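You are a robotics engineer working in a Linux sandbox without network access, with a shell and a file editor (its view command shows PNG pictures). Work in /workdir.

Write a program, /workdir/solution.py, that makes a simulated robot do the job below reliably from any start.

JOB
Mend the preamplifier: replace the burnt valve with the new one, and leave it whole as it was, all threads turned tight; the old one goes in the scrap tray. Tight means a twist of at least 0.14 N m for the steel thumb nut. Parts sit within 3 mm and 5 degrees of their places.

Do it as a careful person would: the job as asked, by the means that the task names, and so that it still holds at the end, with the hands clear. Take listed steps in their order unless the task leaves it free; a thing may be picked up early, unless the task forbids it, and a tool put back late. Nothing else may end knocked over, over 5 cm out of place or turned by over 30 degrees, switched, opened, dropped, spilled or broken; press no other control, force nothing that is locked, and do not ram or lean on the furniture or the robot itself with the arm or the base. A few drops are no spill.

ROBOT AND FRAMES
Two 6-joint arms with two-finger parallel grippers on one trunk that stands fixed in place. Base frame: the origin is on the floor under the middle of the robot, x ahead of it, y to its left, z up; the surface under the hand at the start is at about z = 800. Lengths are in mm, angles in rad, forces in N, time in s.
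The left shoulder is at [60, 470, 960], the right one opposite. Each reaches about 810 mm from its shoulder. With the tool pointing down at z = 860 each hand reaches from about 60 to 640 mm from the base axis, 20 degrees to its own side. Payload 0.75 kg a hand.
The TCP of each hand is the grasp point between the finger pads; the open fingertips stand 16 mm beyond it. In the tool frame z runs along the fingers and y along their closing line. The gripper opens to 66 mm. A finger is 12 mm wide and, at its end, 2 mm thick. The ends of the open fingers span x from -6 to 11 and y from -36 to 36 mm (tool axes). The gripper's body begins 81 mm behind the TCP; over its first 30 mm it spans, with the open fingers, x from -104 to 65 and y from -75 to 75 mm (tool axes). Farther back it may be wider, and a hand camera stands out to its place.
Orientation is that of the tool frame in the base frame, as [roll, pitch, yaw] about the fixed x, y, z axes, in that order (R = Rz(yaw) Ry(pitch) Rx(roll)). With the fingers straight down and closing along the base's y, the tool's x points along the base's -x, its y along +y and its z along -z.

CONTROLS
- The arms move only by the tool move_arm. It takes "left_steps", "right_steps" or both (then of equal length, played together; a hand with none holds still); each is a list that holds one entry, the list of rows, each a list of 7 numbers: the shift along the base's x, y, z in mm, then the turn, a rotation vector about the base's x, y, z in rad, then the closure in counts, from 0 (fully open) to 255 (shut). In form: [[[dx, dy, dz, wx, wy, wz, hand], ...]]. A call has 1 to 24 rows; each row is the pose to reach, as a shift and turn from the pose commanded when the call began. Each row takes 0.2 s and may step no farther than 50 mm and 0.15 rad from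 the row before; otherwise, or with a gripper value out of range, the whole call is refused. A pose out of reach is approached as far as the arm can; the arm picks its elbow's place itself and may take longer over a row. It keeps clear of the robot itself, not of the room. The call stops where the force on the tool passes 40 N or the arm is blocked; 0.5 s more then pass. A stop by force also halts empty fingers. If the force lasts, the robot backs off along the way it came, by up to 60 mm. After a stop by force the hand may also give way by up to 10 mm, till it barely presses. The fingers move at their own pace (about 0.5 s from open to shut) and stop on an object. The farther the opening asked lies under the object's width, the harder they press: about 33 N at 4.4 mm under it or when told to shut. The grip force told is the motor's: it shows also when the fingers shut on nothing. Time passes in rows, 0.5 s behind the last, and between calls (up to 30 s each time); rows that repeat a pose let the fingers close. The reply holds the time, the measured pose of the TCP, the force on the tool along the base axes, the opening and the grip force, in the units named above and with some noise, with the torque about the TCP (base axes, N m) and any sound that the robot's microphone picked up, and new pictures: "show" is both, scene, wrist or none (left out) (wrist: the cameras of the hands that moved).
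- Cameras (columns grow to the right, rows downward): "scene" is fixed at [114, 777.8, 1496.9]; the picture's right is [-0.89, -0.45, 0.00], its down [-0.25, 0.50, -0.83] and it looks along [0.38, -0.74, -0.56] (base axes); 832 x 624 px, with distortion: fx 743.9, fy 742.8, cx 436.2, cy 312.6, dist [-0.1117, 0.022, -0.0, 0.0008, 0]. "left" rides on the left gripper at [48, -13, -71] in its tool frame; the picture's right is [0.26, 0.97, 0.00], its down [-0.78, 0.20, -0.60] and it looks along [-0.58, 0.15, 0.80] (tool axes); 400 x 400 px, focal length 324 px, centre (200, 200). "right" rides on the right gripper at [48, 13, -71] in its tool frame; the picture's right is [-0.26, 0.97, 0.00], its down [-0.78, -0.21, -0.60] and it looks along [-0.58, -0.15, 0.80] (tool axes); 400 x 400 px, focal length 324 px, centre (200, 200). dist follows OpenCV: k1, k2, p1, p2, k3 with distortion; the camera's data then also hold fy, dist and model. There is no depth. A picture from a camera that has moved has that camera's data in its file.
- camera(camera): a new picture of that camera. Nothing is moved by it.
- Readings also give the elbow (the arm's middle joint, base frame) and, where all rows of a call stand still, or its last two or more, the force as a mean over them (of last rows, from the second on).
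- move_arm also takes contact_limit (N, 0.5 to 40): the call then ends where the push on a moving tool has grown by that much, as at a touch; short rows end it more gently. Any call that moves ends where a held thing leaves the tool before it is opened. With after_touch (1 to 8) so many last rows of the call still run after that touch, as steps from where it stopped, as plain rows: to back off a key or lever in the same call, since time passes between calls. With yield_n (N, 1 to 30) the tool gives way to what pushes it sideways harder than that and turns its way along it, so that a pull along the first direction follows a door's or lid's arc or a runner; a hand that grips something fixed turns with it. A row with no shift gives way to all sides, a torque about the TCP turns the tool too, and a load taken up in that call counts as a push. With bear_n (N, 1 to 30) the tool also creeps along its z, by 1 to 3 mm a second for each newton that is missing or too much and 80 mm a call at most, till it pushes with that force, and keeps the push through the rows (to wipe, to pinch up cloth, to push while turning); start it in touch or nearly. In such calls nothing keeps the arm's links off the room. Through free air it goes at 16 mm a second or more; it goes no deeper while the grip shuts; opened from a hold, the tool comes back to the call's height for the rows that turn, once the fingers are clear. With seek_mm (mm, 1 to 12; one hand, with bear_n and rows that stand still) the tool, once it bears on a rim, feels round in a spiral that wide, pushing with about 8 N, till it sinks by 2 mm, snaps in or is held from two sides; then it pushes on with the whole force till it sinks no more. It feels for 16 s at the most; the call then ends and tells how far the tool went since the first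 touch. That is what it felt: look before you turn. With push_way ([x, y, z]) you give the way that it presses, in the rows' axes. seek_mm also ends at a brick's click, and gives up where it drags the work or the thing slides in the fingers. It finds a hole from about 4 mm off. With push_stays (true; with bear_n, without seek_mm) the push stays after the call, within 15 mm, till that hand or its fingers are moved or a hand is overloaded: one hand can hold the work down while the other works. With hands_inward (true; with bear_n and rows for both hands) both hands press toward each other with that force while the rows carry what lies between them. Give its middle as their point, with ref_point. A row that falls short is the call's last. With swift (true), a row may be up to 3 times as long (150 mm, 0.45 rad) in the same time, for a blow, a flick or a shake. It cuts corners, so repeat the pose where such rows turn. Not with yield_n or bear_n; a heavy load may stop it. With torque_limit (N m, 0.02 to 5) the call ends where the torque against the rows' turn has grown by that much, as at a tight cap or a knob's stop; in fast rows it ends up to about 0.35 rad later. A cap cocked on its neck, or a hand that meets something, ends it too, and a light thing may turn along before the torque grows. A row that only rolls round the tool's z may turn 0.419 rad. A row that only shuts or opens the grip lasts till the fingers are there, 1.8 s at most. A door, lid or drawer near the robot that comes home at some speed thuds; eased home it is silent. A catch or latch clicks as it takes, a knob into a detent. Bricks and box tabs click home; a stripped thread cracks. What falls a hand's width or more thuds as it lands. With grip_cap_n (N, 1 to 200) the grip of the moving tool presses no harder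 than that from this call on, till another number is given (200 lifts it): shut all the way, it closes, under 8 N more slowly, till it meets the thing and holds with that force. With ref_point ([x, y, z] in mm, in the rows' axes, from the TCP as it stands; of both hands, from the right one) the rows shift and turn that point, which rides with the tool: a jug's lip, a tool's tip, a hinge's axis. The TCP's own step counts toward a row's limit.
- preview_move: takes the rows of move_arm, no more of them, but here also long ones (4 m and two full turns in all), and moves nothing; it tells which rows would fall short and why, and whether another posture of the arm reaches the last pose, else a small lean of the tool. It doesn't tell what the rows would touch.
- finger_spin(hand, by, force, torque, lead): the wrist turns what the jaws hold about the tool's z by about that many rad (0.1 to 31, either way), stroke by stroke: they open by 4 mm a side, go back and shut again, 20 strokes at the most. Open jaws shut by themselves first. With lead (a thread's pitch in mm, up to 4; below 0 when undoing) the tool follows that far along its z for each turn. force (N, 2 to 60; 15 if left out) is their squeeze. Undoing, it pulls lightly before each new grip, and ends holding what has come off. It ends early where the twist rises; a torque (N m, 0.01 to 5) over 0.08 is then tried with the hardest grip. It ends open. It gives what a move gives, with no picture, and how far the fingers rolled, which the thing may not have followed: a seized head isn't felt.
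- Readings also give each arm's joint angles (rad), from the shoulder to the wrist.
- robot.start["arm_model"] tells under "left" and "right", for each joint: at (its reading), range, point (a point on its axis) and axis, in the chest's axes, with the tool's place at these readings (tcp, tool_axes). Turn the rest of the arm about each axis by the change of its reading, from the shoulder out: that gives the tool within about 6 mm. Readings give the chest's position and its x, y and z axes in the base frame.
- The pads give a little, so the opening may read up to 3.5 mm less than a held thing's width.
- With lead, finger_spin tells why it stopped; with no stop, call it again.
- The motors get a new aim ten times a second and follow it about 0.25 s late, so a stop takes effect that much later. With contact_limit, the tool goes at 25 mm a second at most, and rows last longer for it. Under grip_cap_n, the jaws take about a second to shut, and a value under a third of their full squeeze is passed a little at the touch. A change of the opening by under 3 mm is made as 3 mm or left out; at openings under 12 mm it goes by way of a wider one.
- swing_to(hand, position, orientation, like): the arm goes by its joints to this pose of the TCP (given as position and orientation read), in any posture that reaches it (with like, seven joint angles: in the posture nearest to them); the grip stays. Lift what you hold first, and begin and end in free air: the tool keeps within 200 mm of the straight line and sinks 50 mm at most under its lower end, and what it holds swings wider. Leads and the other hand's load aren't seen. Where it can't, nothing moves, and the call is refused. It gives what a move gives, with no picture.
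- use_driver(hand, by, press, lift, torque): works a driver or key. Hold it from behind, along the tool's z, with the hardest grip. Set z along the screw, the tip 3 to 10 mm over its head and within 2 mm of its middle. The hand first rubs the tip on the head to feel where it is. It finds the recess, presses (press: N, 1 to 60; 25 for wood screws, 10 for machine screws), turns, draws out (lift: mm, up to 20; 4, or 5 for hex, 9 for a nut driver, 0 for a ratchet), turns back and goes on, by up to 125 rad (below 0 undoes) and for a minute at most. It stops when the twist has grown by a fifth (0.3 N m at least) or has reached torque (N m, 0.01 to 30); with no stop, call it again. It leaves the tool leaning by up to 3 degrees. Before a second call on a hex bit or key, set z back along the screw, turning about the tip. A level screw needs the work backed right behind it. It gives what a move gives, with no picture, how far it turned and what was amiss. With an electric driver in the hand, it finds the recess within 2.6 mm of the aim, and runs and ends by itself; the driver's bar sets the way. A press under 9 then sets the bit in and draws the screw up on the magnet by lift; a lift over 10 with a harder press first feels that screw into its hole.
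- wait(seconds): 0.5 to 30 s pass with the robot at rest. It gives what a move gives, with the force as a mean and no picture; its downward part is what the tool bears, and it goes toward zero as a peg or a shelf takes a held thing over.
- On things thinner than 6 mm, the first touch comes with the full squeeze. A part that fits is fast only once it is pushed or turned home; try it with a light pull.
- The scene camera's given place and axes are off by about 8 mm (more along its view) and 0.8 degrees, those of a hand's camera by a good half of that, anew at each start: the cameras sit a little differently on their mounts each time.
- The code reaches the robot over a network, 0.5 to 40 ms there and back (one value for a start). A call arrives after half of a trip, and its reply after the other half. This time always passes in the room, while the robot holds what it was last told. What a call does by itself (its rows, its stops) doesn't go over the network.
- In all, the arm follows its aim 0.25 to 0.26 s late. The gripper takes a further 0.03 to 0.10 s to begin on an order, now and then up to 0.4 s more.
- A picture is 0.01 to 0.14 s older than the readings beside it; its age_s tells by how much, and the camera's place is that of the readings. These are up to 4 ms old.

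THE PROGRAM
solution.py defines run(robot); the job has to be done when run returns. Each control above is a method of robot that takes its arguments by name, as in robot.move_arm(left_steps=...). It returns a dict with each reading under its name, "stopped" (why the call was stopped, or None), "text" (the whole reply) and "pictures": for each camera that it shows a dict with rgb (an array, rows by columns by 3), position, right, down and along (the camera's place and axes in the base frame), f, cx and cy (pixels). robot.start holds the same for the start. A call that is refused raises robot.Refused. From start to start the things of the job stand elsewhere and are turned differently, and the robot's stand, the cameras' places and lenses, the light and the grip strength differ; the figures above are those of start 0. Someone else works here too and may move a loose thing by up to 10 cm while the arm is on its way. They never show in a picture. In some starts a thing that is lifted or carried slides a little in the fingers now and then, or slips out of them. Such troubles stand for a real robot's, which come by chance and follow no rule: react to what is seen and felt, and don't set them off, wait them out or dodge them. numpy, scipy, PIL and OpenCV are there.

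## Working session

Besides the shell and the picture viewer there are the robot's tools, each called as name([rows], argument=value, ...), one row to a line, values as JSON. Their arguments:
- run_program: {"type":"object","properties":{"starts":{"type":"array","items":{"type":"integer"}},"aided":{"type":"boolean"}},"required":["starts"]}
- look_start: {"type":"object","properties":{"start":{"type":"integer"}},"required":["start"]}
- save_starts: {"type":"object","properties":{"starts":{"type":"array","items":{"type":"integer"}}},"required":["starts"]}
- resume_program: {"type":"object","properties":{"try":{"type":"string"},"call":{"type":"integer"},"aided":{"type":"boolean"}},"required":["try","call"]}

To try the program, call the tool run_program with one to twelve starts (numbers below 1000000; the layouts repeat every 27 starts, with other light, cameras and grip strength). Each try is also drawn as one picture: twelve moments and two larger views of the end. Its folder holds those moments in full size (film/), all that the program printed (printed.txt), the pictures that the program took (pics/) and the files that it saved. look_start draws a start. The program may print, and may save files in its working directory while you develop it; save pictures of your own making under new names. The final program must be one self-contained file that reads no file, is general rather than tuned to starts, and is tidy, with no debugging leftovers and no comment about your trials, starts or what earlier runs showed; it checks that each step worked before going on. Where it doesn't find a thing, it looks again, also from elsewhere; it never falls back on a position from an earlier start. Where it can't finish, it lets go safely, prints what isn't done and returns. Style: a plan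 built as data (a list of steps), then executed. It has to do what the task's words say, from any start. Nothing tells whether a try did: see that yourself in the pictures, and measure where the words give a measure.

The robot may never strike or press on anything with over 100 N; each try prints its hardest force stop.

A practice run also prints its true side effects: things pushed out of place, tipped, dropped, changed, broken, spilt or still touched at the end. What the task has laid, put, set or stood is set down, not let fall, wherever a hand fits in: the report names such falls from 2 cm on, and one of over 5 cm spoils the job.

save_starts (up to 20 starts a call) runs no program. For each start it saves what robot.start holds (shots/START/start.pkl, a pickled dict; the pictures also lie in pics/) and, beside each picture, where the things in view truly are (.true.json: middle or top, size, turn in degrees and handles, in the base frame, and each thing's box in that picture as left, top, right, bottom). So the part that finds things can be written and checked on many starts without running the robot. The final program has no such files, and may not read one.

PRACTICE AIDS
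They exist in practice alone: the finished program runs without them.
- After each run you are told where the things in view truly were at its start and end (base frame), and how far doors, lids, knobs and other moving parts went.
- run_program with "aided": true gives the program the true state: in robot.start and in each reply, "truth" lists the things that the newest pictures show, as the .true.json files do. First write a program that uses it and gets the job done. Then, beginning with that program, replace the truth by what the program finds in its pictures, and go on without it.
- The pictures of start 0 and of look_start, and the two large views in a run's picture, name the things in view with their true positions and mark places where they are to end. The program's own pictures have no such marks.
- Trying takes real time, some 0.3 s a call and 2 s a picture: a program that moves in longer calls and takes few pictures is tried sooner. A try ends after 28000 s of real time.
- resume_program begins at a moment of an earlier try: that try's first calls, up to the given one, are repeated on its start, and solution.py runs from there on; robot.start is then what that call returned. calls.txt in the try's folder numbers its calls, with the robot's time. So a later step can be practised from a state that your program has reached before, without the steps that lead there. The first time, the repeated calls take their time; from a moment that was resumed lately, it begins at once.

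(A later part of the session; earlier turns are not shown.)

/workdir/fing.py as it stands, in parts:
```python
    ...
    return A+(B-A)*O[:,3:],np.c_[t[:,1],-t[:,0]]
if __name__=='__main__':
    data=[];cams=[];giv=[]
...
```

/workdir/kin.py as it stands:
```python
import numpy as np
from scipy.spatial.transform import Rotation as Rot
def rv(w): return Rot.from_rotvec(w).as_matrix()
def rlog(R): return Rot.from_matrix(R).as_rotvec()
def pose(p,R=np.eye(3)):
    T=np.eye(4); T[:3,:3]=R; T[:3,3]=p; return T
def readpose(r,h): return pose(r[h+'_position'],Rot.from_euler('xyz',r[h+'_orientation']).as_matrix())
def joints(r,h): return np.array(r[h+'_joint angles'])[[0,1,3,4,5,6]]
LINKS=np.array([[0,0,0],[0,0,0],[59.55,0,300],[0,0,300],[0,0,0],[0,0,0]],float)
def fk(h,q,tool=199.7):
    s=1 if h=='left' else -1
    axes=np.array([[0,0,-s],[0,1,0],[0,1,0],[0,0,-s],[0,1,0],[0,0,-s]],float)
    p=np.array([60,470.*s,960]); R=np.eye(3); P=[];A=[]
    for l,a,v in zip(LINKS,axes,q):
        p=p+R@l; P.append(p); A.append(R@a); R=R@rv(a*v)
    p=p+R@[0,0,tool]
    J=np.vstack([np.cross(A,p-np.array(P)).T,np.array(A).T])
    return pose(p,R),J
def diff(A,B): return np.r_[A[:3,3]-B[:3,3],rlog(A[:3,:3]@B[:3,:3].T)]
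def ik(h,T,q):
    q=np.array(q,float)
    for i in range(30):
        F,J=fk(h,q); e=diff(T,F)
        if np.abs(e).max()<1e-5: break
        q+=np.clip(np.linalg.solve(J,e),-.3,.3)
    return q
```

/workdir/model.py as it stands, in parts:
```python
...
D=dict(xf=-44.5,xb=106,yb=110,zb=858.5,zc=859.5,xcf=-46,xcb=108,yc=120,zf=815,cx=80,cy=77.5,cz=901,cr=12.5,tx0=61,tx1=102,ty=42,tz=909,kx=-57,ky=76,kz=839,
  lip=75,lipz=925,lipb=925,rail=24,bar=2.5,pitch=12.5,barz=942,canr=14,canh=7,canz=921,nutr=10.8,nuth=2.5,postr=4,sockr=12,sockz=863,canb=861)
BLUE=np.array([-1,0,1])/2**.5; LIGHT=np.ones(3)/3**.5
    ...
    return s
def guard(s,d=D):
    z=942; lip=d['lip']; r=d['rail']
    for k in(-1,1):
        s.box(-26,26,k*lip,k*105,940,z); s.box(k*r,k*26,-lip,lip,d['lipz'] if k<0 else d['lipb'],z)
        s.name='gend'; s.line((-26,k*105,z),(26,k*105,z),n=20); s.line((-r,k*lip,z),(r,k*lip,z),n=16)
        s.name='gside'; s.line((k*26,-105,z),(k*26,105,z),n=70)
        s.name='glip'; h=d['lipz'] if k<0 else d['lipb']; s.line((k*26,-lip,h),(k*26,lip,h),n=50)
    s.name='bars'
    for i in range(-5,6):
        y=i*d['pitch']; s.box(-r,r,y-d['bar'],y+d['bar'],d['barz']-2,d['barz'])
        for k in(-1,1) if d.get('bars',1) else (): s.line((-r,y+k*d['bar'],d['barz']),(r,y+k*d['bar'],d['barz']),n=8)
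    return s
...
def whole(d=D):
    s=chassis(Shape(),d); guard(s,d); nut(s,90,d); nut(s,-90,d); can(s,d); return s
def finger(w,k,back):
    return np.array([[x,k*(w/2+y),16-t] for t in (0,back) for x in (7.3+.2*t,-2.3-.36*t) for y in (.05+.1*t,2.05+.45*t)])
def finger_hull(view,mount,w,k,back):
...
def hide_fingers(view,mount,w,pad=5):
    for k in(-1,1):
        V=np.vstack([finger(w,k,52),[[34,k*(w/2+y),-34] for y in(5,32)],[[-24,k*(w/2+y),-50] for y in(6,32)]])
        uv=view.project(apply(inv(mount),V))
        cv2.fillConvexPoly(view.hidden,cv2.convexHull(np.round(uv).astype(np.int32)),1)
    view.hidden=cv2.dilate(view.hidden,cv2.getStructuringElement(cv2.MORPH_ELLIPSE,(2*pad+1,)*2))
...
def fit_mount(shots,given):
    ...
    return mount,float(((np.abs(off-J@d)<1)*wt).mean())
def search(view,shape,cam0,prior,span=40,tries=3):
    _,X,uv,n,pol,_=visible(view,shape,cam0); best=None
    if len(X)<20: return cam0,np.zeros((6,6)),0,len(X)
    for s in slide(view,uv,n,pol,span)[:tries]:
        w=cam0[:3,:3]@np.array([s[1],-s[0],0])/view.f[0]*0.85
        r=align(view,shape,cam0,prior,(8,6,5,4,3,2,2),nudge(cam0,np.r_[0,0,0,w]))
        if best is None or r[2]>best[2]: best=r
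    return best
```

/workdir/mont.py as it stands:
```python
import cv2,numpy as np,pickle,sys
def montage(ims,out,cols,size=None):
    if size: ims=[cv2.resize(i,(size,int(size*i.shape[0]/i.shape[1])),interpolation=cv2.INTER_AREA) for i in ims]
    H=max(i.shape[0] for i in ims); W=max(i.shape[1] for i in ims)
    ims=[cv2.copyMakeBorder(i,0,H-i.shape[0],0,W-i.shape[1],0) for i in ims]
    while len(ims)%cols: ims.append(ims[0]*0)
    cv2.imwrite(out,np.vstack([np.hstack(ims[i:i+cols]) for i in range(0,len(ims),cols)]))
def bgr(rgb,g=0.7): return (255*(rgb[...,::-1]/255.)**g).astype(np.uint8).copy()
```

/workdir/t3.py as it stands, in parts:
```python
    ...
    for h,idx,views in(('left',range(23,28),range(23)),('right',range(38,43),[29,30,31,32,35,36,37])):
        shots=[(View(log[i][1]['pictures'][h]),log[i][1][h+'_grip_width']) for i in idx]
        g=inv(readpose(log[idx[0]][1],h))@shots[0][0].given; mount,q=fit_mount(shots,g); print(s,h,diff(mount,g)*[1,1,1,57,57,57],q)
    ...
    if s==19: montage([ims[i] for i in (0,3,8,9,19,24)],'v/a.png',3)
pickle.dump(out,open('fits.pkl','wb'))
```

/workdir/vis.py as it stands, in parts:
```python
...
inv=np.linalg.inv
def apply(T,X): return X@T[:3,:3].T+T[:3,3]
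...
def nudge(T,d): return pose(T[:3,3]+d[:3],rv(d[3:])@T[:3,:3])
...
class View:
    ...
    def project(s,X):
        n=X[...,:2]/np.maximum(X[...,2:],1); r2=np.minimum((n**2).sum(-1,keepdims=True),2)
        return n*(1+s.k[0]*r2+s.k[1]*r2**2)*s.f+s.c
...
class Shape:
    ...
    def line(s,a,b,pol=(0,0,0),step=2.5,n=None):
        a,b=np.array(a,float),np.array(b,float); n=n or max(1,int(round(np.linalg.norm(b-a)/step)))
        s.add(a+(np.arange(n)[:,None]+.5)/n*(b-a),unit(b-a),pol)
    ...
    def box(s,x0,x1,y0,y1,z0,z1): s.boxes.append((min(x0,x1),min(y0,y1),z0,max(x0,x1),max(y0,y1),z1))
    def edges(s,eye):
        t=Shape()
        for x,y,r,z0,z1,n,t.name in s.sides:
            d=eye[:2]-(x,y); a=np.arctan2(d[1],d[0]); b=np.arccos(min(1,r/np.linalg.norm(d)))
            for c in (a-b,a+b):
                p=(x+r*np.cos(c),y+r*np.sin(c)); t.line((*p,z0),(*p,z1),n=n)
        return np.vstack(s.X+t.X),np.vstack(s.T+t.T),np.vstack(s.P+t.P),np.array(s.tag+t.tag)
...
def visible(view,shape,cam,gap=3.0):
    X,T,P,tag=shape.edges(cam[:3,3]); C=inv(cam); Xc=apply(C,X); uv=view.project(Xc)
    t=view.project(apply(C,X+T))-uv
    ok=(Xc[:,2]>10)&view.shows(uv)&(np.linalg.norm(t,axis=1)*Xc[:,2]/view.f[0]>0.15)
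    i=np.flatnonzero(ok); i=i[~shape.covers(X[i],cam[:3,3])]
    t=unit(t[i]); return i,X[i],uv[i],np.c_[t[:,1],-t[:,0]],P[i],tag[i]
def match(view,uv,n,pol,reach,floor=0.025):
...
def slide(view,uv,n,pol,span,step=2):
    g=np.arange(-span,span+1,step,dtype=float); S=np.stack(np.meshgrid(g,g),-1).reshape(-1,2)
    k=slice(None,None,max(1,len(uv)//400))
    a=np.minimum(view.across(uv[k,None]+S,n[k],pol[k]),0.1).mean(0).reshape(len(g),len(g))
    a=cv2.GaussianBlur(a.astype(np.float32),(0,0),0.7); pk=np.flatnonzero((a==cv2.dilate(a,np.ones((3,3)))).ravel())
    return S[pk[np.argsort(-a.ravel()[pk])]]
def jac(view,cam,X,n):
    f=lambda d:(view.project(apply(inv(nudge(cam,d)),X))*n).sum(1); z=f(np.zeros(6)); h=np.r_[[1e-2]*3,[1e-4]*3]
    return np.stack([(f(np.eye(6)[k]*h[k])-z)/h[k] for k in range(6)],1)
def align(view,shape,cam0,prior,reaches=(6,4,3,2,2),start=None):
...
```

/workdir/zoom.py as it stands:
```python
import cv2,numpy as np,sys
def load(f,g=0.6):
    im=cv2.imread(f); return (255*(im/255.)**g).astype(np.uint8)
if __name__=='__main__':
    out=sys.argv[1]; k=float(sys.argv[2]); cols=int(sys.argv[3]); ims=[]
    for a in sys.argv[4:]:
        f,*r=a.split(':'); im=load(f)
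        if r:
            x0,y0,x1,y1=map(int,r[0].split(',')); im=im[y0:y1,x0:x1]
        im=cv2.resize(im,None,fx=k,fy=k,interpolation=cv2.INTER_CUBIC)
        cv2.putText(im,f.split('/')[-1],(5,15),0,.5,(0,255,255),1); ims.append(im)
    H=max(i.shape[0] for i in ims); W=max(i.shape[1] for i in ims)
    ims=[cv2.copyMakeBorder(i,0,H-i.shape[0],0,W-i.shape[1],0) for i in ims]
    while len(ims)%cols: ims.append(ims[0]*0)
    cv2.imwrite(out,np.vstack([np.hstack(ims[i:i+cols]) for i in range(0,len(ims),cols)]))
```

View /workdir/v/a.png

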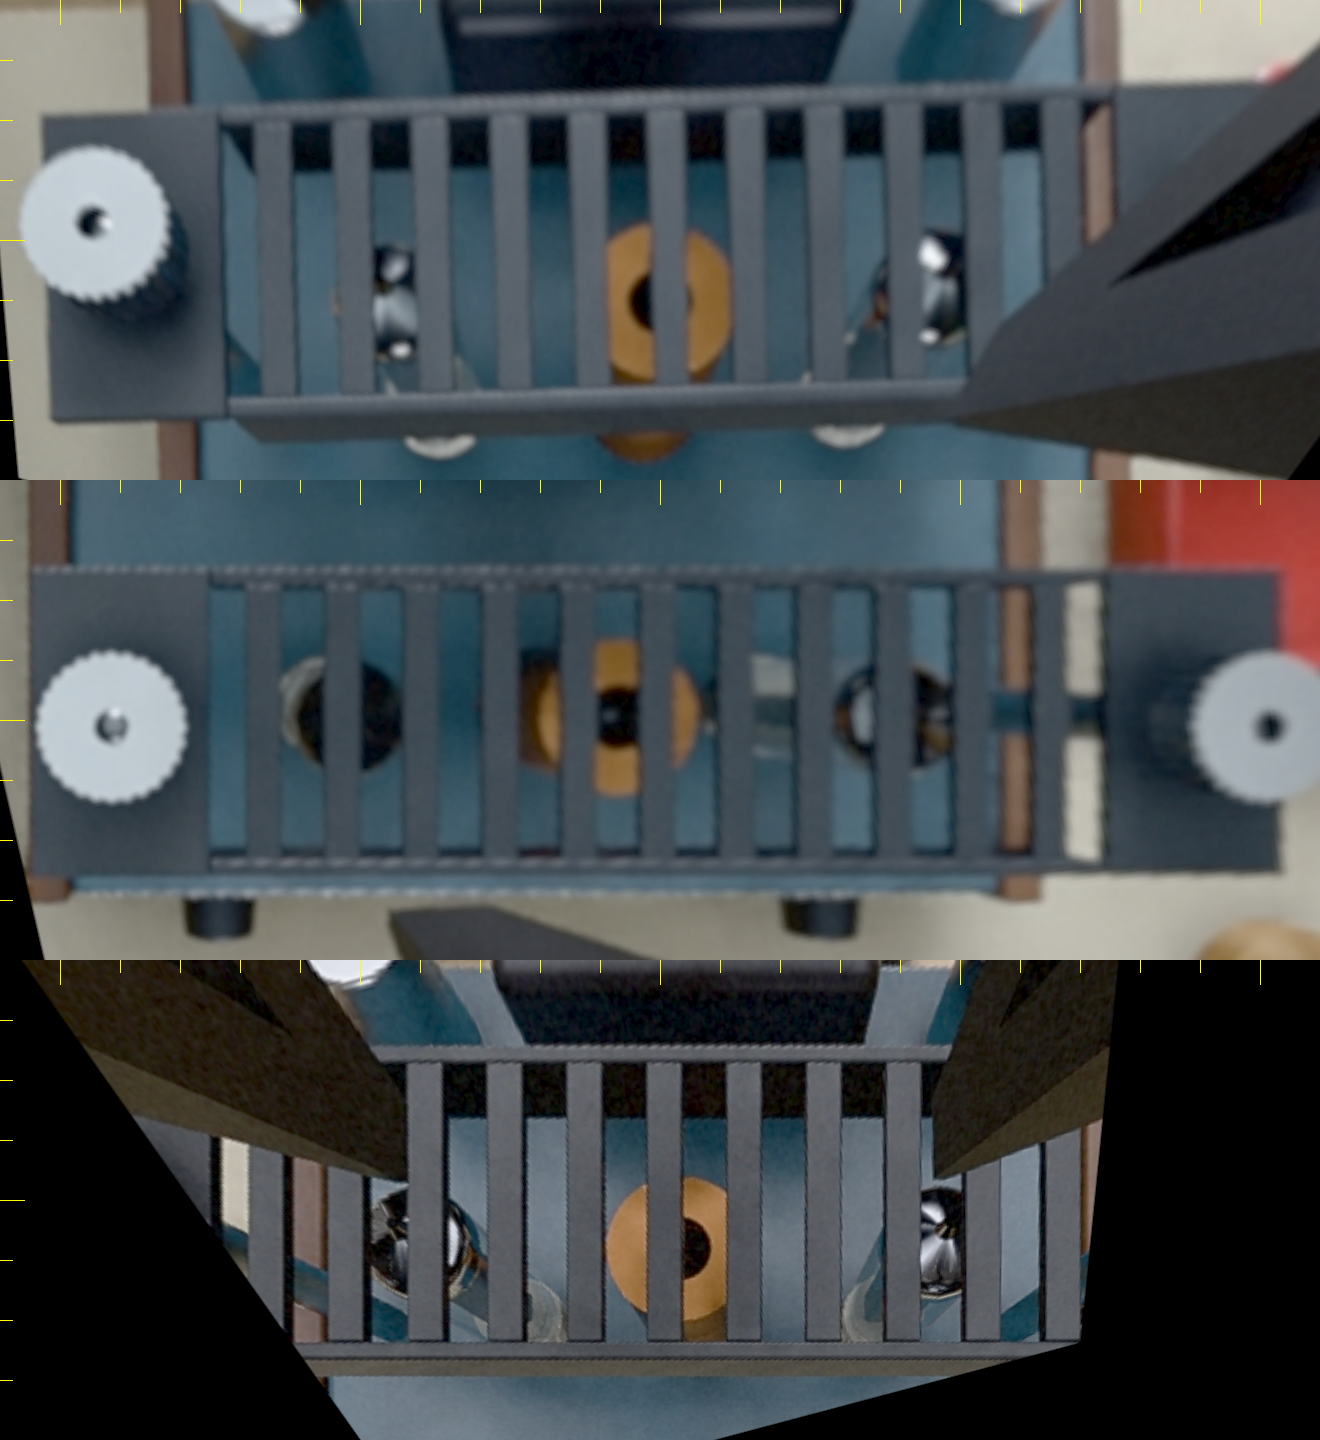

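```bash
cd /workdir; python3 - <<'E'
s=open('model.py').read()
s=s.replace("rail=24,bar=2.5,pitch=12.5,barz=942,canr=14,canh=7","rail=23,bar=2.8,pitch=13.2,barz=941.8,gw=25,gz=941.5,gl=105,rw=26,canr=14,canh=5")
a=s.index("def guard"); b=s.index("    s.name='bars'")
s=s[:a]+'''def guard(s,d=D):
    z=d['gz']; lip=d['lip']; r=d['rail']; w=d['gw']; rw=d['rw']; gl=d['gl']
    for k in(-1,1):
        h=d['lipz']
        s.box(-w,w,k*lip,k*gl,z-1.5,z); s.box(k*r,k*rw,-lip,lip,h,z)
        s.name='gend'; s.line((-w,k*gl,z),(w,k*gl,z),n=20); s.name='gin'; s.line((-r,k*lip,z),(r,k*lip,z),n=16)
        s.name='gside'; s.line((k*w,-gl,z),(k*w,-lip,z),n=12); s.line((k*w,gl,z),(k*w,lip,z),n=12)
        s.name='grail'; s.line((k*rw,-lip,z),(k*rw,lip,z),n=40)
        s.name='glip'; s.line((k*rw,-lip,h),(k*rw,lip,h),n=50)
'''+s[b:]
s=s.replace("d['barz']-2,","d['barz']-1.5,")
open('model.py','w').write(s)
E
cat > dims.py <<'E'
from model import *
import model, pickle, sys
np.set_printoptions(precision=2,suppress=True,linewidth=200)
def fitdims(items,build,D,keys,reaches=(4,3,3,2,2,2),sig=2.0):
    D0=dict(D); prior=np.diag(1/np.array([8,8,8,.06,.06,.06])**2)
    for reach in reaches:
        S=build(D); Ss=[build({**D,k:D[k]+.01}) for k in keys]; A=np.eye(len(keys))/sig**2; b=np.array([(D0[k]-D[k])/sig**2 for k in keys]); st={}
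        for it in items:
            v=it['v']; cam=it['cam']=align(v,S,it['cam'],prior,(reach,))[0]
            i,X,uv,n,pol,tag=visible(v,S,cam); off,w=match(v,uv,n,pol,reach); J=jac(v,cam,X,n)
            K=np.stack([((v.project(apply(inv(cam),s.edges(cam[:3,3])[0][i]))-uv)*n).sum(1)/.01 for s in Ss],1)
            W=.25*w/(1+(off/(.3*reach))**2)**2; Hc=J.T@(W[:,None]*J)+prior; B=J.T@(W[:,None]*K)
            A+=K.T@(W[:,None]*K)-B.T@np.linalg.solve(Hc,B); b+=K.T@(W*off)-B.T@np.linalg.solve(Hc,J.T@(W*off))
            for t,o,ww in zip(tag,off,w): st.setdefault(t,[]).append(ww*(abs(o)<.7))
        d=np.linalg.solve(A,b)
        for k,x in zip(keys,d): D[k]+=1.3*x
    print({k:round(float(D[k]),2) for k in keys}); print({str(t):(len(x),round(float(np.mean(x)),2)) for t,x in st.items()})
if __name__=='__main__':
    F=pickle.load(open('fits.pkl','rb')); items=[]
    for f in F:
        if f['sup']>.58:
            v=View(f['r']['pictures'][f['h']]); hide_fingers(v,f['mount'],66); items.append(dict(v=v,cam=f['cam']))
    fitdims(items,whole,D,[k for k in D if k not in('lipb','sockr','sockz','tx0','tx1','ty','tz','kx','ky','kz','zf','canz')],(4,4,3,3,3,2,2,2,2,2))
E
time python3 dims.py
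```

```text
{'xf': -44.04, 'xb': 104.69, 'yb': 110.05, 'zb': 859.37, 'zc': 860.48, 'xcf': -46.05, 'xcb': 106.5, 'yc': 119.75, 'cx': 80.5, 'cy': 77.95, 'cz': 901.81, 'cr': 13.32, 'lip': 74.96, 'lipz': 925.55, 'rail': 23.0, 'bar': 2.97, 'pitch': 13.2, 'barz': 941.98, 'gw': 25.8, 'gz': 941.71, 'gl': 104.97, 'rw': 26.05, 'canr': 14.22, 'canh': 5.93, 'nutr': 11.45, 'nuth': 2.49, 'postr': 4.63, 'canb': 860.93}
{'front': (4110, 0.86), 'back': (818, 0.39), 'inner': (3780, 0.82), 'outer': (3869, 0.82), 'cap': (2590, 0.55), 'cheekend': (2014, 0.6), 'gend': (1158, 0.8), 'gin': (1220, 0.58), 'gside': (1885, 0.63), 'grail': (3811, 0.74), 'glip': (1792, 0.81), 'bars': (8399, 0.7), 'nut': (3176, 0.64), 'nuth': (918, 0.66), 'can': (2363, 0.65), 'canb': (861, 0.8), 'post': (1720, 0.54), 'foot': (945, 0.45)}
real	0m22.514s
user	0m22.246s
sys	0m0.444s
```

```bash
cd /workdir; python3 - <<'E'
s=open('model.py').read()
s=s.replace("BLUE=np","D.update(xf=-44,xb=105,yb=110,zb=859.4,zc=860.5,xcf=-46,xcb=106.5,yc=119.8,cx=80.5,cy=78,cz=901.8,cr=13.3,lipz=925.5,bar=3,barz=942,gw=25.9,gz=941.8,canr=14.2,canh=5.9,nutr=11.4,postr=4.6)\nBLUE=np",1)
open('model.py','w').write(s)
E
cat > t5.py <<'E'
from model import *
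import pickle
np.set_printoptions(precision=1,suppress=True,linewidth=200)
F=pickle.load(open('fits.pkl','rb')); S=whole(); prior=np.diag(1/np.array([8,8,8,.06,.06,.06])**2)
for s in (19,8,5):
  for h in ('left','right'):
    fs=[f for f in F if f['s']==s and f['h']==h]; dq=np.zeros(6)
    for rnd in range(2):
        good=[f for f in fs if f['sup']>.62]
        A=[];b=[]
        for f in good:
            q=ik(h,readpose(f['r'],h),joints(f['r'],h)); T,J=fk(h,q); e=diff(pose(f['G'])@f['cam']@inv(f['mount']),T); w=np.array([1,1,1,200,200,200]); A.append(J*w[:,None]); b.append(e*w)
        dq=np.linalg.lstsq(np.vstack(A),np.concatenate(b),rcond=None)[0]
        for f in fs:
            q=ik(h,readpose(f['r'],h),joints(f['r'],h)); v=View(f['r']['pictures'][h]); hide_fingers(v,f['mount'],66)
            f['cam'],f['H'],f['sup'],N=search(v,S,inv(pose(f['G']))@fk(h,q+dq)[0]@f['mount'],prior,16,2); f['q']=q
    print(s,h,np.degrees(dq))
    for f in fs:
        T,J=fk(h,f['q']); Tt=pose(f['G'])@f['cam']@inv(f['mount'])
        if s!=5: print(' ',f['i'],round(f['sup'],2),np.degrees(f['q']).round(),np.degrees(ik(h,Tt,f['q'])-f['q']),diff(Tt,fk(h,f['q']+dq)[0])*[1,1,1,57,57,57])
pickle.dump(F,open('fits2.pkl','wb'))
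E
python3 t5.py
```

```text
19 left [ 1.3  0.9 -1.2 -3.9  1.4 -1.2]
  0 0.87 [ 49.  10.  69.  -0. 101.  48.] [ 1.2  0.9 -1.2 -3.7  1.3 -1.3] [ 0.1  0.1 -0.3 -0.1  0.2  0. ]
  1 0.87 [ 38.  18.  64.  10. 110.  41.] [ 1.3  1.4 -1.9 -3.7  1.9 -1.1] [ 0.5 -0.8  0.1  0.1  0.3  0. ]
  2 0.85 [49.  9. 86.  0. 86. 49.] [ 1.1  0.9 -1.1 -3.6  1.3 -1.5] [ 0.1  0.3 -0.5 -0.2  0.3 -0.1]
  3 0.78 [ 63.   1. 111. -20.  61.  72.] [ 0.7  0.5 -0.7 -2.8  0.7 -2.7] [ 0.2  1.7 -0.6 -0.4  0.8 -0.6]
  4 0.76 [ 73.   1. 132. -55.  49. 111.] [ 1.2  0.8 -0.9 -3.7  0.8 -1.5] [-0.8  0.3 -1.7 -0.   0.4 -0.3]
  5 0.76 [ 69.  -1. 118. -31.  48.  66.] [ 0.9  0.6 -0.9 -2.8  1.  -2.5] [-0.2  1.5 -0.7 -0.   0.7 -0.4]
  6 0.84 [46. 13. 76.  0. 90. 16.] [ 1.2  1.1 -1.5 -3.7  1.7 -1.5] [ 0.5  0.4  0.   0.1  0.4 -0.1]
  7 0.82 [ 36.  11.  78.   1.  91. -24.] [ 1.2  1.1 -1.4 -3.7  1.7 -1.2] [ 0.4  0.6 -0.5  0.1  0.4  0.2]
  8 0.76 [ 30.   7.  90.   1.  85. -60.] [ 1.5  1.  -1.2 -4.2  1.5 -1.4] [-0.   0.4 -0.5  0.4 -0.  -0.4]
  9 0.73 [  6.   3. 108.  27.  69. -94.] [ 1.8  0.9 -1.2 -4.7  1.3 -0.6] [-0.5 -0.3 -1.2  0.7  0.1 -0.1]
  10 0.74 [  -4.   18.  110.   46.   74. -126.] [ 1.8  1.1 -1.4 -4.6  1.2 -0.5] [-0.3 -1.2 -1.8  0.7  0.3 -0.3]
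  11 0.72 [  25.   15.   76.    1.   91. -105.] [ 1.4  1.3 -1.9 -4.3  1.7 -1.3] [ 1.9  0.1  0.7  0.4 -0.1 -0.1]
  12 0.77 [ 42.  24.  60. -10. 107. -51.] [ 1.5  0.5 -0.7 -4.4  1.  -0.9] [-0.3  0.6  0.9  0.2 -0.6  0.1]
  13 0.8 [42. 20. 69.  1. 93. -3.] [ 1.3  0.9 -1.2 -3.9  1.5 -1.2] [-0.1  0.4  0.3  0.1  0.1  0. ]
  14 0.86 [ 35.  28.  58.   9. 107.  37.] [ 1.5  1.1 -1.7 -3.9  1.7 -1.1] [-0.2 -1.1  0.8  0.1  0.1 -0. ]
  15 0.87 [47. 27. 60.  0. 94. 47.] [ 1.2  1.1 -1.7 -3.7  1.8 -1.3] [ 0.7 -0.2  0.6 -0.1  0.2  0. ]
  16 0.8 [50. 33. 55.  0. 93. 50.] [ 1.3  1.1 -1.7 -3.8  1.7 -1.3] [ 0.7 -0.4  1.2 -0.1  0.1  0. ]
  17 0.77 [50. 28. 66. -0. 80.  5.] [ 1.2  1.  -1.6 -3.9  1.7 -1.4] [ 0.9  0.4  0.7  0.1  0.1 -0. ]
  18 0.81 [43. 19. 77. -0. 84. 43.] [ 1.3  1.  -1.3 -3.8  1.5 -1.3] [ 0.1 -0.  -0.1  0.   0.1 -0. ]
  19 0.82 [33.  8. 93.  0. 80. 33.] [ 1.2  1.3 -1.6 -3.6  2.  -1.3] [-0.1 -0.1 -0.8  0.1  0.7  0.1]
  20 0.81 [33.  8. 93. -0. 79. 78.] [ 1.4  1.  -1.1 -3.8  1.3 -1.1] [-0.5 -0.8 -1.1  0.   0.1 -0. ]
  21 0.87 [ 43.  18.  72.  -1.  91. 113.] [ 1.4  0.9 -1.1 -3.9  1.1 -1.2] [ 0.3 -0.8 -0.1 -0.2 -0.2 -0.1]
  22 0.82 [35.  0. 96.  0. 84. 35.] [ 1.2  1.2 -1.4 -3.6  1.7 -1.5] [-0.  -0.1 -1.1  0.   0.6 -0.1]
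19 right [-0.1 -0.5  0.4  0.2  0.5 -0.9]
  29 0.84 [63. 20. 65. -2. 86. 18.] [-0.1 -0.7  0.8  0.2  0.3 -0.7] [-0.7 -0.2  0.   0.1  0.  -0.1]
  30 0.8 [ 59.  26.  61.   5.  74. -11.] [-0.2 -0.3  0.1  0.2  0.7 -1.1] [ 0.8  0.2 -0.  -0.   0.   0.1]
  31 0.75 [64. 14. 97. -6. 46. 17.] [ 0.1 -0.4  0.3 -0.   0.6 -0.5] [-0.6  0.8 -0.1 -0.   0.  -0.2]
  32 0.69 [ 80.  24.  85. -33.  52.  66.] [ 0.1 -0.3  0.3  0.3  0.6 -0.8] [-1.5  0.7 -0.4 -0.   0.1 -0. ]
  35 0.83 [59. 24. 85.  1. 62. -2.] [-0.2 -0.4  0.3  0.3  0.6 -1.2] [ 0.7 -0.2 -0.  -0.   0.1  0.1]
  36 0.74 [ 50.  26.  76.   4.  65. -11.] [-0.  -0.5  0.5 -0.1  0.4 -0.7] [ 0.  -0.1 -0.2 -0.1 -0.1 -0.1]
  37 0.9 [ 59.   9. 100.   1.  72.  -2.] [-0.2 -0.7  0.6  0.2  0.5 -1.1] [ 0.1 -1.1  0.8  0.1  0.   0. ]
8 left [ 0.7  1.1 -1.5 -2.6  2.2 -1.6]
  0 0.85 [44.  2. 80. -0. 98. 44.] [ 0.6  1.3 -1.8 -2.5  2.3 -1.7] [ 0.8 -0.4 -0.2  0.   0.1 -0. ]
  1 0.78 [ 33.  11.  73.   8. 108.  35.] [ 0.6  1.5 -2.2 -2.4  2.6 -1.5] [ 1.2 -0.7  0.7 -0.1  0.3  0.1]
  2 0.88 [44.  2. 95.  0. 85. 44.] [ 0.6  1.2 -1.5 -2.6  2.2 -1.7] [ 0.3  0.2 -0.8  0.   0.1 -0. ]
  3 0.75 [ 59.  -7. 121. -20.  58.  69.] [ 0.5  1.1 -1.4 -2.4  2.2 -2. ] [-0.5  0.9 -1.3  0.2  0.3 -0.1]
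  4 0.7 [ 70.  -7. 141. -58.  47. 112.] [ 0.6  1.  -1.  -2.6  1.7 -1.6] [-1.3  2.3 -2.6  0.2  0.4 -0.2]
  5 0.72 [ 66. -10. 127. -30.  45.  64.] [ 0.1  0.6 -0.8 -1.9  1.5 -2.9] [-0.4  3.3 -2.   0.1  0.5 -0.5]
  6 0.79 [40.  6. 87. -0. 87. 10.] [ 0.6  1.1 -1.5 -2.6  2.2 -1.7] [-0.1  0.4 -0.3  0.   0.1 -0. ]
  7 0.79 [ 30.   6.  86.   1.  89. -30.] [ 0.6  1.3 -1.8 -2.6  2.4 -1.6] [ 0.5 -0.  -0.2  0.1  0.1  0.1]
  8 0.73 [ 23.   2.  96.   1.  83. -66.] [ 0.7  1.1 -1.5 -2.8  2.1 -1.8] [ 0.3  0.3 -0.3  0.1 -0.  -0.2]
  9 0.68 [  -2.    3.  110.   27.   72. -102.] [ 1.   1.  -1.5 -3.1  2.  -1.3] [-0.1 -0.5 -0.1  0.5 -0.1 -0.1]
  10 0.69 [ -11.   19.  109.   43.   78. -130.] [ 1.1  1.5 -2.4 -3.3  2.6 -0.9] [ 1.7 -0.7  0.   0.6  0.4 -0.6]
  11 0.71 [  19.   11.   82.    1.   89. -111.] [ 1.1  1.5 -2.6 -3.2  2.9 -1.1] [ 1.5 -1.7  2.6  0.6 -0.2  0.1]
  12 0.75 [ 37.  16.  72. -11. 101. -55.] [ 0.8  1.3 -2.  -3.   2.5 -1.7] [ 0.9 -0.4  1.1  0.3 -0.2 -0.1]
  13 0.68 [37. 12. 79.  0. 90. -8.] [ 0.8  1.1 -1.5 -2.8  2.2 -1.5] [-0.3  0.1  0.3  0.2 -0.1  0. ]
  14 0.78 [ 30.  21.  68.   7. 103.  31.] [ 0.7  1.2 -1.9 -2.5  2.4 -1.6] [ 0.3 -0.8  1.4 -0.1  0.  -0. ]
  15 0.73 [43. 19. 72. -0. 91. 43.] [ 0.7  1.4 -2.1 -2.7  2.5 -1.6] [ 0.8 -0.7  0.6  0.1  0.   0. ]
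  16 0.77 [46. 24. 70. -0. 87. 46.] [ 0.6  1.2 -1.9 -2.6  2.5 -1.8] [ 0.9 -0.   1.  -0.   0.  -0.1]
  17 0.7 [46. 20. 78. -0. 76.  2.] [ 0.6  1.1 -1.7 -2.9  2.4 -1.6] [ 0.8  0.8  0.7  0.3 -0.1 -0. ]
  18 0.79 [38. 13. 87. -0. 80. 38.] [ 0.6  1.3 -1.8 -2.5  2.5 -1.7] [ 0.3 -0.1  0.   0.   0.2 -0. ]
  19 0.78 [26.  3. 99. -0. 78. 27.] [ 0.9  1.1 -1.4 -2.7  2.  -1.3] [-0.6 -0.9 -0.9  0.1 -0.   0. ]
  20 0.75 [27.  3. 99. -0. 79. 72.] [ 0.8  1.1 -1.3 -2.5  1.9 -1.5] [-0.5 -1.  -1.2 -0.1 -0.  -0.1]
  21 0.73 [ 38.  11.  81.  -1.  88. 108.] [ 0.8  1.4 -2.2 -2.7  2.4 -1.5] [ 1.2 -1.7  1.5 -0.  -0.2  0. ]
  22 0.81 [ 28.  -5. 102.  -0.  84.  29.] [ 0.7  1.1 -1.3 -2.5  2.  -1.5] [-0.5 -0.6 -1.5 -0.   0.1  0. ]
8 right [ 0.1 -0.3  0.2 -0.6  0.8 -0.6]
  29 0.81 [66. 32. 47. -4. 92. 21.] [ 0.1 -0.2  0.1 -0.5  0.8 -0.4] [-0.2  0.7  0.2  0.2  0.1 -0.1]
  30 0.78 [62. 40. 39.  3. 83. -7.] [ 0.   0.  -0.3 -0.7  1.  -0.8] [ 0.9  0.3 -0.2 -0.1 -0.1  0.2]
  31 0.72 [67. 23. 85. -9. 50. 22.] [ 0.2 -0.1 -0.  -0.7  1.  -0.4] [-0.3  0.6 -0.2 -0.1  0.  -0.1]
  32 0.7 [ 81.  35.  68. -32.  59.  63.] [ 0.  -0.4  0.2 -0.   0.7 -1.1] [-0.9  0.2  0.1  0.   0.4  0.3]
  35 0.86 [63. 33. 71. -1. 67.  3.] [-0.  -0.2  0.1 -0.5  1.  -0.8] [ 0.7 -0.6 -0.  -0.1  0.1  0.1]
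  36 0.81 [54. 34. 62.  2. 69. -6.] [ 0.1 -0.2  0.  -0.8  1.  -0.3] [ 0.5 -0.1 -0.  -0.1 -0.1 -0.1]
  37 0.92 [63. 18. 89. -0. 74.  3.] [ 0.1 -0.3  0.1 -0.7  1.3 -0.5] [-0.1 -0.9  1.  -0.3  0.  -0.1]
5 left [ 0.2 -0.8  1.3  0.5 -1.7  0.7]
5 right [-1.9 -0.1 -0.4  3.2  2.9 -2.8]
```

```bash
cd /workdir; cat > t6.py <<'E'
from model import *
import pickle
np.set_printoptions(precision=2,suppress=True,linewidth=220)
F=pickle.load(open('fits2.pkl','rb'))
def feats(h,q):
    T,J=fk(h,q); R=T[:3,:3]; Z=np.zeros((3,3)); s=1 if h=='left' else -1
    up=rv([0,0,-s*q[0]])@rv([0,q[1],0])@[.195,0,.98]; fore=rv([0,0,-s*q[0]])@rv([0,q[1]+q[2],0])@[0,0,1]
    r1=306*np.hypot(*up[:2])*np.sign(q[1]+.196); r2=300*np.sin(q[1]+q[2]); r3=100*np.sin(q[1]+q[2]+q[4])
    tau=np.array([(3*r1+2*r2+r3)/1500,(2*r2+r3)/600,r3/100])
    P=T[:3,3]-[400,100,950]; sk=np.cross(np.eye(3),P).T
    return dict(dq=(J,.04),mp=(np.vstack([R,Z]),2),mr=(np.vstack([Z,R]),.005),base=(np.vstack([np.eye(3),Z]),2),baser=(np.vstack([sk,np.eye(3)]),.01),
      L=(np.vstack([np.c_[up,fore],np.zeros((3,2))]),3),comp=(J[:,[1,2,4]]*tau,.02),gain=(J*(q-[.7,.2,1.4,0,1.5,.3]),.01))
for use in (['dq'],['dq','mp','mr'],['dq','mp','mr','base'],['dq','mp','mr','L'],['dq','mp','mr','comp'],['dq','mp','mr','gain'],['dq','mp','mr','base','baser'],['dq','mp','mr','base','baser','L','comp','gain']):
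    print(use)
    for s in (19,8,5):
        h='left'; fs=[f for f in F if f['s']==s and f['h']==h and f['sup']>.6]; A=[];b=[];w=np.array([1,1,1,200,200,200])/.4
        dq=np.mean([ik(h,pose(f['G'])@f['cam']@inv(f['mount']),f['q'])-f['q'] for f in fs],0)
        for f in fs:
            ft=feats(h,f['q']+dq); A.append(np.hstack([ft[k][0]*ft[k][1] for k in use])*w[:,None]); b.append(diff(pose(f['G'])@f['cam']@inv(f['mount']),fk(h,f['q']+dq)[0])*w)
        A=np.vstack(A);b=np.concatenate(b); x=np.linalg.solve(A.T@A+np.eye(A.shape[1]),A.T@b); r=((b-A@x).reshape(-1,6)/w).std(0)*[1,1,1,57,57,57]
        sc=np.concatenate([[ft[k][1]*(57 if ft[k][1]<.1 else 1)]*ft[k][0].shape[1] for k in use]); print('  ',r,(x*sc)[6:])
E
python3 t6.py
```

```text
['dq']
   [0.53 0.66 0.81 0.27 0.3  0.17] []
   [0.72 1.07 1.18 0.19 0.18 0.16] []
   [1.17 1.59 0.89 0.18 0.11 0.09] []
['dq', 'mp', 'mr']
   [0.49 0.69 0.71 0.16 0.23 0.12] [ 0.23  0.2  -0.23  0.14  0.41 -0.  ]
   [0.63 0.97 1.18 0.12 0.14 0.16] [ 0.16  0.51 -1.17  0.05  0.23 -0.  ]
   [0.68 0.96 0.98 0.18 0.12 0.07] [ 1.95 -0.12 -0.88 -0.06 -0.02  0.  ]
['dq', 'mp', 'mr', 'base']
   [0.49 0.32 0.38 0.15 0.22 0.12] [ 0.8  -0.17 -0.64  0.15  0.39 -0.    3.35 -0.93 -0.88]
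   [0.41 0.34 0.69 0.13 0.13 0.14] [ 0.94 -0.05 -3.28  0.08  0.21 -0.    4.86 -2.18 -3.35]
   [0.52 0.48 0.63 0.14 0.11 0.05] [ 1.09  0.14 -0.75 -0.06  0.03  0.01 -4.62  1.15  0.95]
['dq', 'mp', 'mr', 'L']
   [0.47 0.54 0.38 0.15 0.23 0.12] [ 0.4   0.24  1.25  0.16  0.39 -0.    1.25  2.05]
   [0.6  0.79 0.74 0.12 0.13 0.16] [ 0.34  0.45  0.93  0.07  0.2  -0.    2.13  3.27]
   [0.64 0.69 0.64 0.17 0.11 0.06] [ 1.63 -0.34 -2.89 -0.09  0.02  0.   -1.49 -2.32]
['dq', 'mp', 'mr', 'comp']
   [0.51 0.68 0.33 0.18 0.2  0.12] [ 0.19  0.23  0.01  0.16  0.41 -0.   -0.78 -0.39  0.16]
   [0.68 0.85 0.79 0.14 0.14 0.15] [ 0.12  0.52 -0.73  0.11  0.22 -0.   -1.09 -0.56  0.52]
   [0.68 0.96 0.62 0.22 0.12 0.08] [ 1.96 -0.18 -1.12 -0.07 -0.03  0.    0.56  0.62 -0.11]
['dq', 'mp', 'mr', 'gain']
   [0.41 0.46 0.33 0.17 0.2  0.13] [ 0.62  0.09 -0.8   0.15  0.4  -0.   -0.38 -0.26  0.19  0.01  0.21 -0.04]
   [0.53 0.42 0.72 0.14 0.13 0.14] [ 0.8   0.19 -2.13  0.09  0.23 -0.   -0.56 -0.47  0.23  0.14  0.12 -0.04]
   [0.59 0.7  0.6  0.18 0.13 0.09] [ 1.27 -0.09  1.   -0.05 -0.    0.    0.65  0.11 -0.23 -0.31 -0.51  0.02]
['dq', 'mp', 'mr', 'base', 'baser']
   [0.51 0.27 0.33 0.11 0.22 0.12] [ 0.87 -0.16 -0.66  0.07  0.32 -0.01  2.26 -2.14 -3.32  0.08  0.33 -0.16]
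   [0.39 0.32 0.63 0.12 0.14 0.15] [ 0.9  -0.06 -3.02  0.14  0.21 -0.    3.35 -3.17 -3.52  0.15 -0.06 -0.22]
   [0.33 0.31 0.29 0.08 0.11 0.06] [ 0.98  0.05 -1.04  0.09  0.13  0.01 -2.89  2.73  2.85  0.07 -0.47  0.22]
['dq', 'mp', 'mr', 'base', 'baser', 'L', 'comp', 'gain']
   [0.46 0.26 0.33 0.11 0.19 0.12] [ 0.78 -0.18 -0.13  0.06  0.31 -0.01  0.92 -0.7  -2.26  0.11  0.36 -0.16  0.28 -1.03 -0.89  0.71 -0.08 -0.21  0.3   0.36  0.01  0.2  -0.01]
   [0.33 0.32 0.61 0.12 0.12 0.11] [ 0.87 -0.1  -2.48  0.13  0.21 -0.    1.49 -1.21 -1.94  0.14 -0.11 -0.19  1.06  0.54 -1.13  1.04 -0.58 -0.39  0.3   0.06 -0.05 -0.08 -0.03]
   [0.29 0.26 0.25 0.08 0.1  0.06] [ 1.02  0.07 -1.05  0.08  0.15  0.01 -2.41  2.22  2.2   0.03 -0.51  0.21  0.56 -1.69  0.61  0.03  0.01  0.1  -0.28  0.29 -0.11  0.2  -0.02]
```

```bash
cd /workdir
cat > t7.py <<'E'
import pickle,numpy as np
np.set_printoptions(precision=1,suppress=True,linewidth=200)
out=pickle.load(open('id.pkl','rb')); idx=[i for i,o in enumerate(out) if o[3]=='far']+[len(out)]
for a,b in zip(idx,idx[1:]):
    q=np.array([o[0] for o in out[a:b] if o[3] not in('via','swing')]); u=np.array([o[0]-o[1] for o in out[a:b] if o[3] not in('via','swing')])[1:]*1e3; dq=np.diff(q,axis=0)*1e3
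    lo=np.array([np.median(u[dq[:,j]>3,j]) for j in range(6)]); hi=np.array([np.median(u[dq[:,j]<-3,j]) for j in range(6)])
    sd=np.array([np.r_[u[dq[:,j]>3,j]-lo[j],u[dq[:,j]<-3,j]-hi[j]].std() for j in range(6)])
    print(out[a][4],np.degrees(q[0]),'mid',(lo+hi)/2,'half',(hi-lo)/2,'sd',sd)
E
python3 t7.py
```

```text
left [36.8  8.2 83.9  0.1 88.5 37. ] mid [-0.4 15.3  9.1  0.7  0.1 -0.1] half [ 2.5 10.3  6.8  2.   3.3  2.7] sd [1.9 2.4 3.9 1.4 3.  2.1]
left [45.8 26.8 61.  -0.1 93.1 45.8] mid [ 0.2 18.  10.8  0.3 -2.2  0.1] half [ 1.7 14.1  7.7  3.3  3.   2.1] sd [2.1 3.3 5.8 1.9 4.  2.2]
left [ 19.3  -6.4 129.8  -0.1  56.8  19.4] mid [-0.8  8.2  8.5  0.3 -0.  -0.7] half [2.5 8.  8.  4.1 4.4 2.2] sd [1.6 2.1 2.1 2.3 2.9 3.2]
right [53.9 23.6 81.2  0.2 77.4 54. ] mid [-0.6 20.7  5.9  0.1  1.3  0.1] half [ 1.4 13.1  6.   3.9  2.6  1.3] sd [1.4 2.1 3.3 2.7 2.9 2.8]
right [ 54.9  50.8  19.   -0.4 111.3  54.8] mid [  11.9 -195.2  387.   -38.9 -219.3   12.9] half [ 4.9 59.3 72.   6.  51.5  1.3] sd [  6.4 184.5 230.1  16.4 192.7  18.5]
```

```bash
cd /workdir; python3 - <<'E'
s=open('model.py').read()
s=s.replace("(7.3+.2*t,-2.3-.36*t)","(8.2+.2*t,-1.4-.36*t)")
a=s.index("def search")
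s=s[:a]+'''def search(view,shape,cam0,prior,span=40,tries=2,rolls=(0,)):
    best=(cam0,np.zeros((6,6)),0,0)
    for roll in rolls:
        cam=nudge(cam0,np.r_[0,0,0,cam0[:3,2]*roll])
        _,X,uv,n,pol,_=visible(view,shape,cam)
        if len(X)<20: continue
        for s in slide(view,uv,n,pol,span)[:tries]:
            w=cam[:3,:3]@np.array([s[1],-s[0],0])/view.f[0]*0.85
            r=align(view,shape,cam0,prior,(8,6,5,4,3,2,2) if span>12 else (5,4,3,2,2),nudge(cam,np.r_[0,0,0,w]))
            if r[2]*r[3]**.5>best[2]*best[3]**.5: best=r
    return best
'''
open('model.py','w').write(s)
E
cat > arm.py <<'E'
from model import *
np.set_printoptions(precision=1,suppress=True,linewidth=200)
DOWN=np.diag([-1.,1,-1]); DEG=np.pi/180
def ori(yaw=0,tilt=0): return rv([0,0,yaw*DEG])@rv([0,-tilt*DEG,0])@DOWN
def counts(w): return float(np.clip(255*(1-w/66),0,255))
def blend(A,B,t): return nudge(A,diff(B,A)*t)
def show6(d): return np.round(d*[1,1,1,57.3,57.3,57.3],1)
class Arm:
    def __init__(s,robot,h,base):
        s.robot=robot; s.h=h; s.base=base; s.dq=np.zeros(6); s.read(robot.start); s.want=66; s.calls=0
        s.mount=inv(readpose(robot.start,h))@View(robot.start['pictures'][h]).given
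        s.qc=s.q-s.lag(s.q)[0]
        s.P=np.diag(np.r_[np.array([1.5,1.2,1.5,3,3,2.5])*DEG,[.7]*3,[.2*DEG]*3,15,15,4,.4*DEG,.4*DEG,2*DEG]**2); s.qseen=s.q
    def read(s,r):
        s.r=r; s.q=ik(s.h,readpose(r,s.h),joints(r,s.h)); s.width=r[s.h+'_grip_width']
        if np.abs(s.q-joints(r,s.h)).max()>.004: s.q=joints(r,s.h)
    def lag(s,q):
        r=59.55*np.cos(q[1])+300*np.sin(q[1])+300*np.sin(q[1]+q[2])
        return np.array([0,.038*r,8.5,0,0,0])/1e3,np.array([2,.027*r,7,3,3,2])/1e3
    def tool(s,q=None): return s.base@fk(s.h,(s.q if q is None else q)+s.dq)[0]
    def solve(s,T,q=None): return ik(s.h,inv(s.base)@T,(s.q if q is None else q)+s.dq)-s.dq
    def command(s,qcs,widths=None,**kw):
        C0=fk(s.h,s.qc)[0]; widths=[s.want]*len(qcs) if widths is None else widths
        rows=[[*map(float,diff(fk(s.h,q)[0],C0)),counts(w)] for q,w in zip(qcs,widths)]
        r=s.robot.move_arm(**{s.h+'_steps':[rows]},**kw); s.want=widths[-1]; s.qc=qcs[-1]; s.read(r); return r
    def follow(s,qs,hold=1,width=None,**kw):
        qcs=[]; at=s.q.copy(); mid,half=s.lag(s.q); side=np.clip((s.qc+mid-s.q)/half,-1.3,1.3); start=s.q
        for q in qs:
            step=q-at; go=np.abs(step)>4e-4; side=np.where(go,np.sign(step),side); at=np.where(go,q,at)
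            mid,half=s.lag(q); qcs.append(at-mid+side*half)
        qcs+=[qcs[-1]]*hold
        if width is not None: s.want=width
        for k in range(0,len(qcs),24):
            r=s.command(qcs[k:k+24],**kw)
            if r['stopped']: print('STOP',r['stopped']); s.qc=s.q-s.lag(s.q)[0]; return r
        return r
    def path(s,T,step=20,turn=.11,ease=True):
        A=s.tool(); d=diff(T,A); n=max(np.linalg.norm(d[:3])/step,np.linalg.norm(d[3:])/turn)
        n=int(np.ceil(n*1.5))+1 if ease else max(1,int(np.ceil(n))); t=np.arange(1,n+1)/n
        if ease: t=t*t*(3-2*t)
        qs=[]; q=s.q
        for k in t: q=s.solve(blend(A,T,k),q); qs.append(q)
        return qs
    def anchor(s,moved):
        mid,half=s.lag(s.q); s.qc=np.where(np.abs(moved)>.004,s.q-mid+np.sign(moved)*half,s.qc)
    def go(s,T,step=28,**kw):
        q0=s.q; qs=s.path(T,step); r=s.follow(qs,**kw)
        s.anchor(qs[-1]-(qs[-3] if len(qs)>2 else q0)); return r
    def trim(s,T,tol=.5,tries=5,point=(0,0,0),verbose=False):
        P=pose(point)
        for k in range(tries):
            e=diff(T@P,s.tool()@P)
            if verbose: print('   trim',show6(e))
            if np.linalg.norm(e[:3])<tol and np.linalg.norm(e[3:])<.7*DEG: break
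            J=np.stack([diff(s.tool(s.q+1e-4*d)@P,s.tool()@P)/1e-4 for d in np.eye(6)],1); w=np.array([1,1,1,40,40,40])
            A=J*w[:,None]; d=np.linalg.solve(A.T@A+np.diag([20,60,40,10,10,5])**2,A.T@(e*w))
            mid,half=s.lag(s.q); side=np.clip((s.qc+mid-s.q)/half,-1,1); act=np.abs(d)>5e-4
            slack=np.maximum(.8-side*np.sign(d),0)*np.sign(d)*half; q0=s.q
            goal=s.qc+act*(slack+d); s.command([s.qc+act*(slack+d/2),goal,goal])
        return e
    def cam(s): return s.tool()@s.mount
    def picture(s):
        r=s.robot.camera(camera=s.h); v=View(r['pictures'][s.h]); hide_fingers(v,s.mount,s.width); return v
    def shift(s,x):
        M=nudge(s.mount,x[6:12]); c=np.array([0,0,900.]); R=rv(x[15:]); return s.dq+x[:6],M,pose(c+x[12:15]-R@c,R)@s.base
    def look(s,shape,view=None,wide=False):
        v=view or s.picture(); cam0=s.cam()
        def f(x): dq,M,B=s.shift(x); return diff(B@fk(s.h,s.q+dq)[0]@M,cam0)
        J=np.stack([f(1e-5*d)/1e-5 for d in np.eye(18)],1)
        far=min(np.abs(s.q-s.qseen).sum(),2)+.03; P=s.P+np.diag(np.r_[[.1*DEG]*6,[0]*6,[.4]*3,[.02*DEG]*3]**2)*far
        C=J@P@J.T; N=np.diag(np.r_[[.15]*3,[.05*DEG]*3]**2); prior=inv(4*C+4*N)
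        cam,H,sup,n=search(v,shape,cam0,prior,44,2,(-.06,0,.06)) if wide else search(v,shape,cam0,prior,8,1)
        z=diff(cam,cam0); before=s.tool()
        if sup>.45:
            x=P@J.T@np.linalg.solve(np.eye(6)+H@(C+N),(H+prior)@z); s.P=P-P@J.T@np.linalg.solve(np.eye(6)+H@(C+N),H@J@P)
            s.dq,s.mount,s.base=s.shift(x); s.qseen=s.q
        print(' look',s.h,round(sup,2),n,show6(diff(s.tool(),before)),'at',s.tool()[:3,3])
        return v
    def grip(s,w,rows=3,**kw): return s.command([s.qc]*rows,[w]*rows,**kw)
E
cat > dev.py <<'E'
import pickle,os,numpy as np,cv2
class Counter:
    def __init__(s,robot,n=0): s._r=robot; s.n=n; s.start=robot.start; s.Refused=robot.Refused; s.last=robot.start
    def __getattr__(s,k):
        f=getattr(s._r,k)
        def g(**kw):
            s.n+=1; s.last=f(**kw); return s.last
        return g
def save(name,robot,obj,arms):
    for a in arms: a.robot=None
    pickle.dump((robot.n,obj,arms),open(f'state_{name}.pkl','wb')); print('STATE',name,'call',robot.n)
    for a in arms: a.robot=robot
def load(path,robot):
    n,obj,arms=pickle.load(open(path,'rb')); robot=Counter(robot,n)
    for a in arms: a.robot=robot
    return robot,obj,arms
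def truth(r,name): return [(t['centre'],t['yaw'],t['tilt']) for t in r.get('truth',[]) if t['name']==name and 'centre' in t]
def wrench(a): r=a.r; return np.r_[r.get(a.h+'_mean force',r[a.h+'_contact_force'])],r[a.h+'_ft_torque'],r[a.h+'_grip_width'],r[a.h+'_grip_force']
def extra(r): return [l for l in r['text'].split('\n') if not l.startswith(('left_','right_','chest','time_s','left joints','right joints'))]
E
cat > solution.py <<'E'
import sys; sys.path.insert(0,'/workdir')
from arm import *
import dev
def run(robot):
    robot=dev.Counter(robot); G=np.array(dev.truth(robot.start,'valve guard')[0][0]); G[2]=0
    L=Arm(robot,'left',pose(-G)); R=Arm(robot,'right',pose(-G))
    R.go(pose(np.array([260,-300,1080])-G,ori(30)))
    L.go(pose([-40,230,1050],ori(-20))); L.go(pose([-40,260,930],ori(-20,-10)))
    shots=[]
    for w in (66,30):
        L.grip(w); shots.append((View(robot.camera(camera='left')['pictures']['left']),L.width))
    L.mount,q=fit_mount(shots,L.mount); print(q); L.grip(66)
    L.go(pose([-40,230,1050],ori(-20))); S=whole()
    L.go(pose([-70,0,1070],ori(0))); L.look(S,wide=True)
    L.go(pose([-10,100,1040],ori(-80))); L.look(S,wide=True)
    L.go(pose([-50,40,1020],ori(-20))); L.look(S)
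    T=pose([0,90,990],ori(0)); L.go(T); L.look(S); L.trim(T,verbose=True)
    T=pose([1,90,974],ori(0)); L.go(T,step=8,width=40); L.look(S); L.trim(T,verbose=True)
    T=pose([1,90,961],ori(0)); L.go(T,step=5); L.look(S); L.trim(T,verbose=True); print(dev.wrench(L))
    dev.save('nut',robot,G,[L,R])
    L.grip(0,5); print(dev.wrench(L),show6(diff(L.tool(),T))); L.look(S)
    for k in range(4):
        r=robot.finger_spin(hand='left',by=-6.3,force=25,lead=-0.8); L.read(r); print(dev.extra(r),r['time_s'],dev.wrench(L),show6(diff(L.tool(),T)))
        print(dev.truth(robot.camera(camera='left'),'steel thumb nut'))
        if L.width<23: break
E
```

```text
(no output)
```

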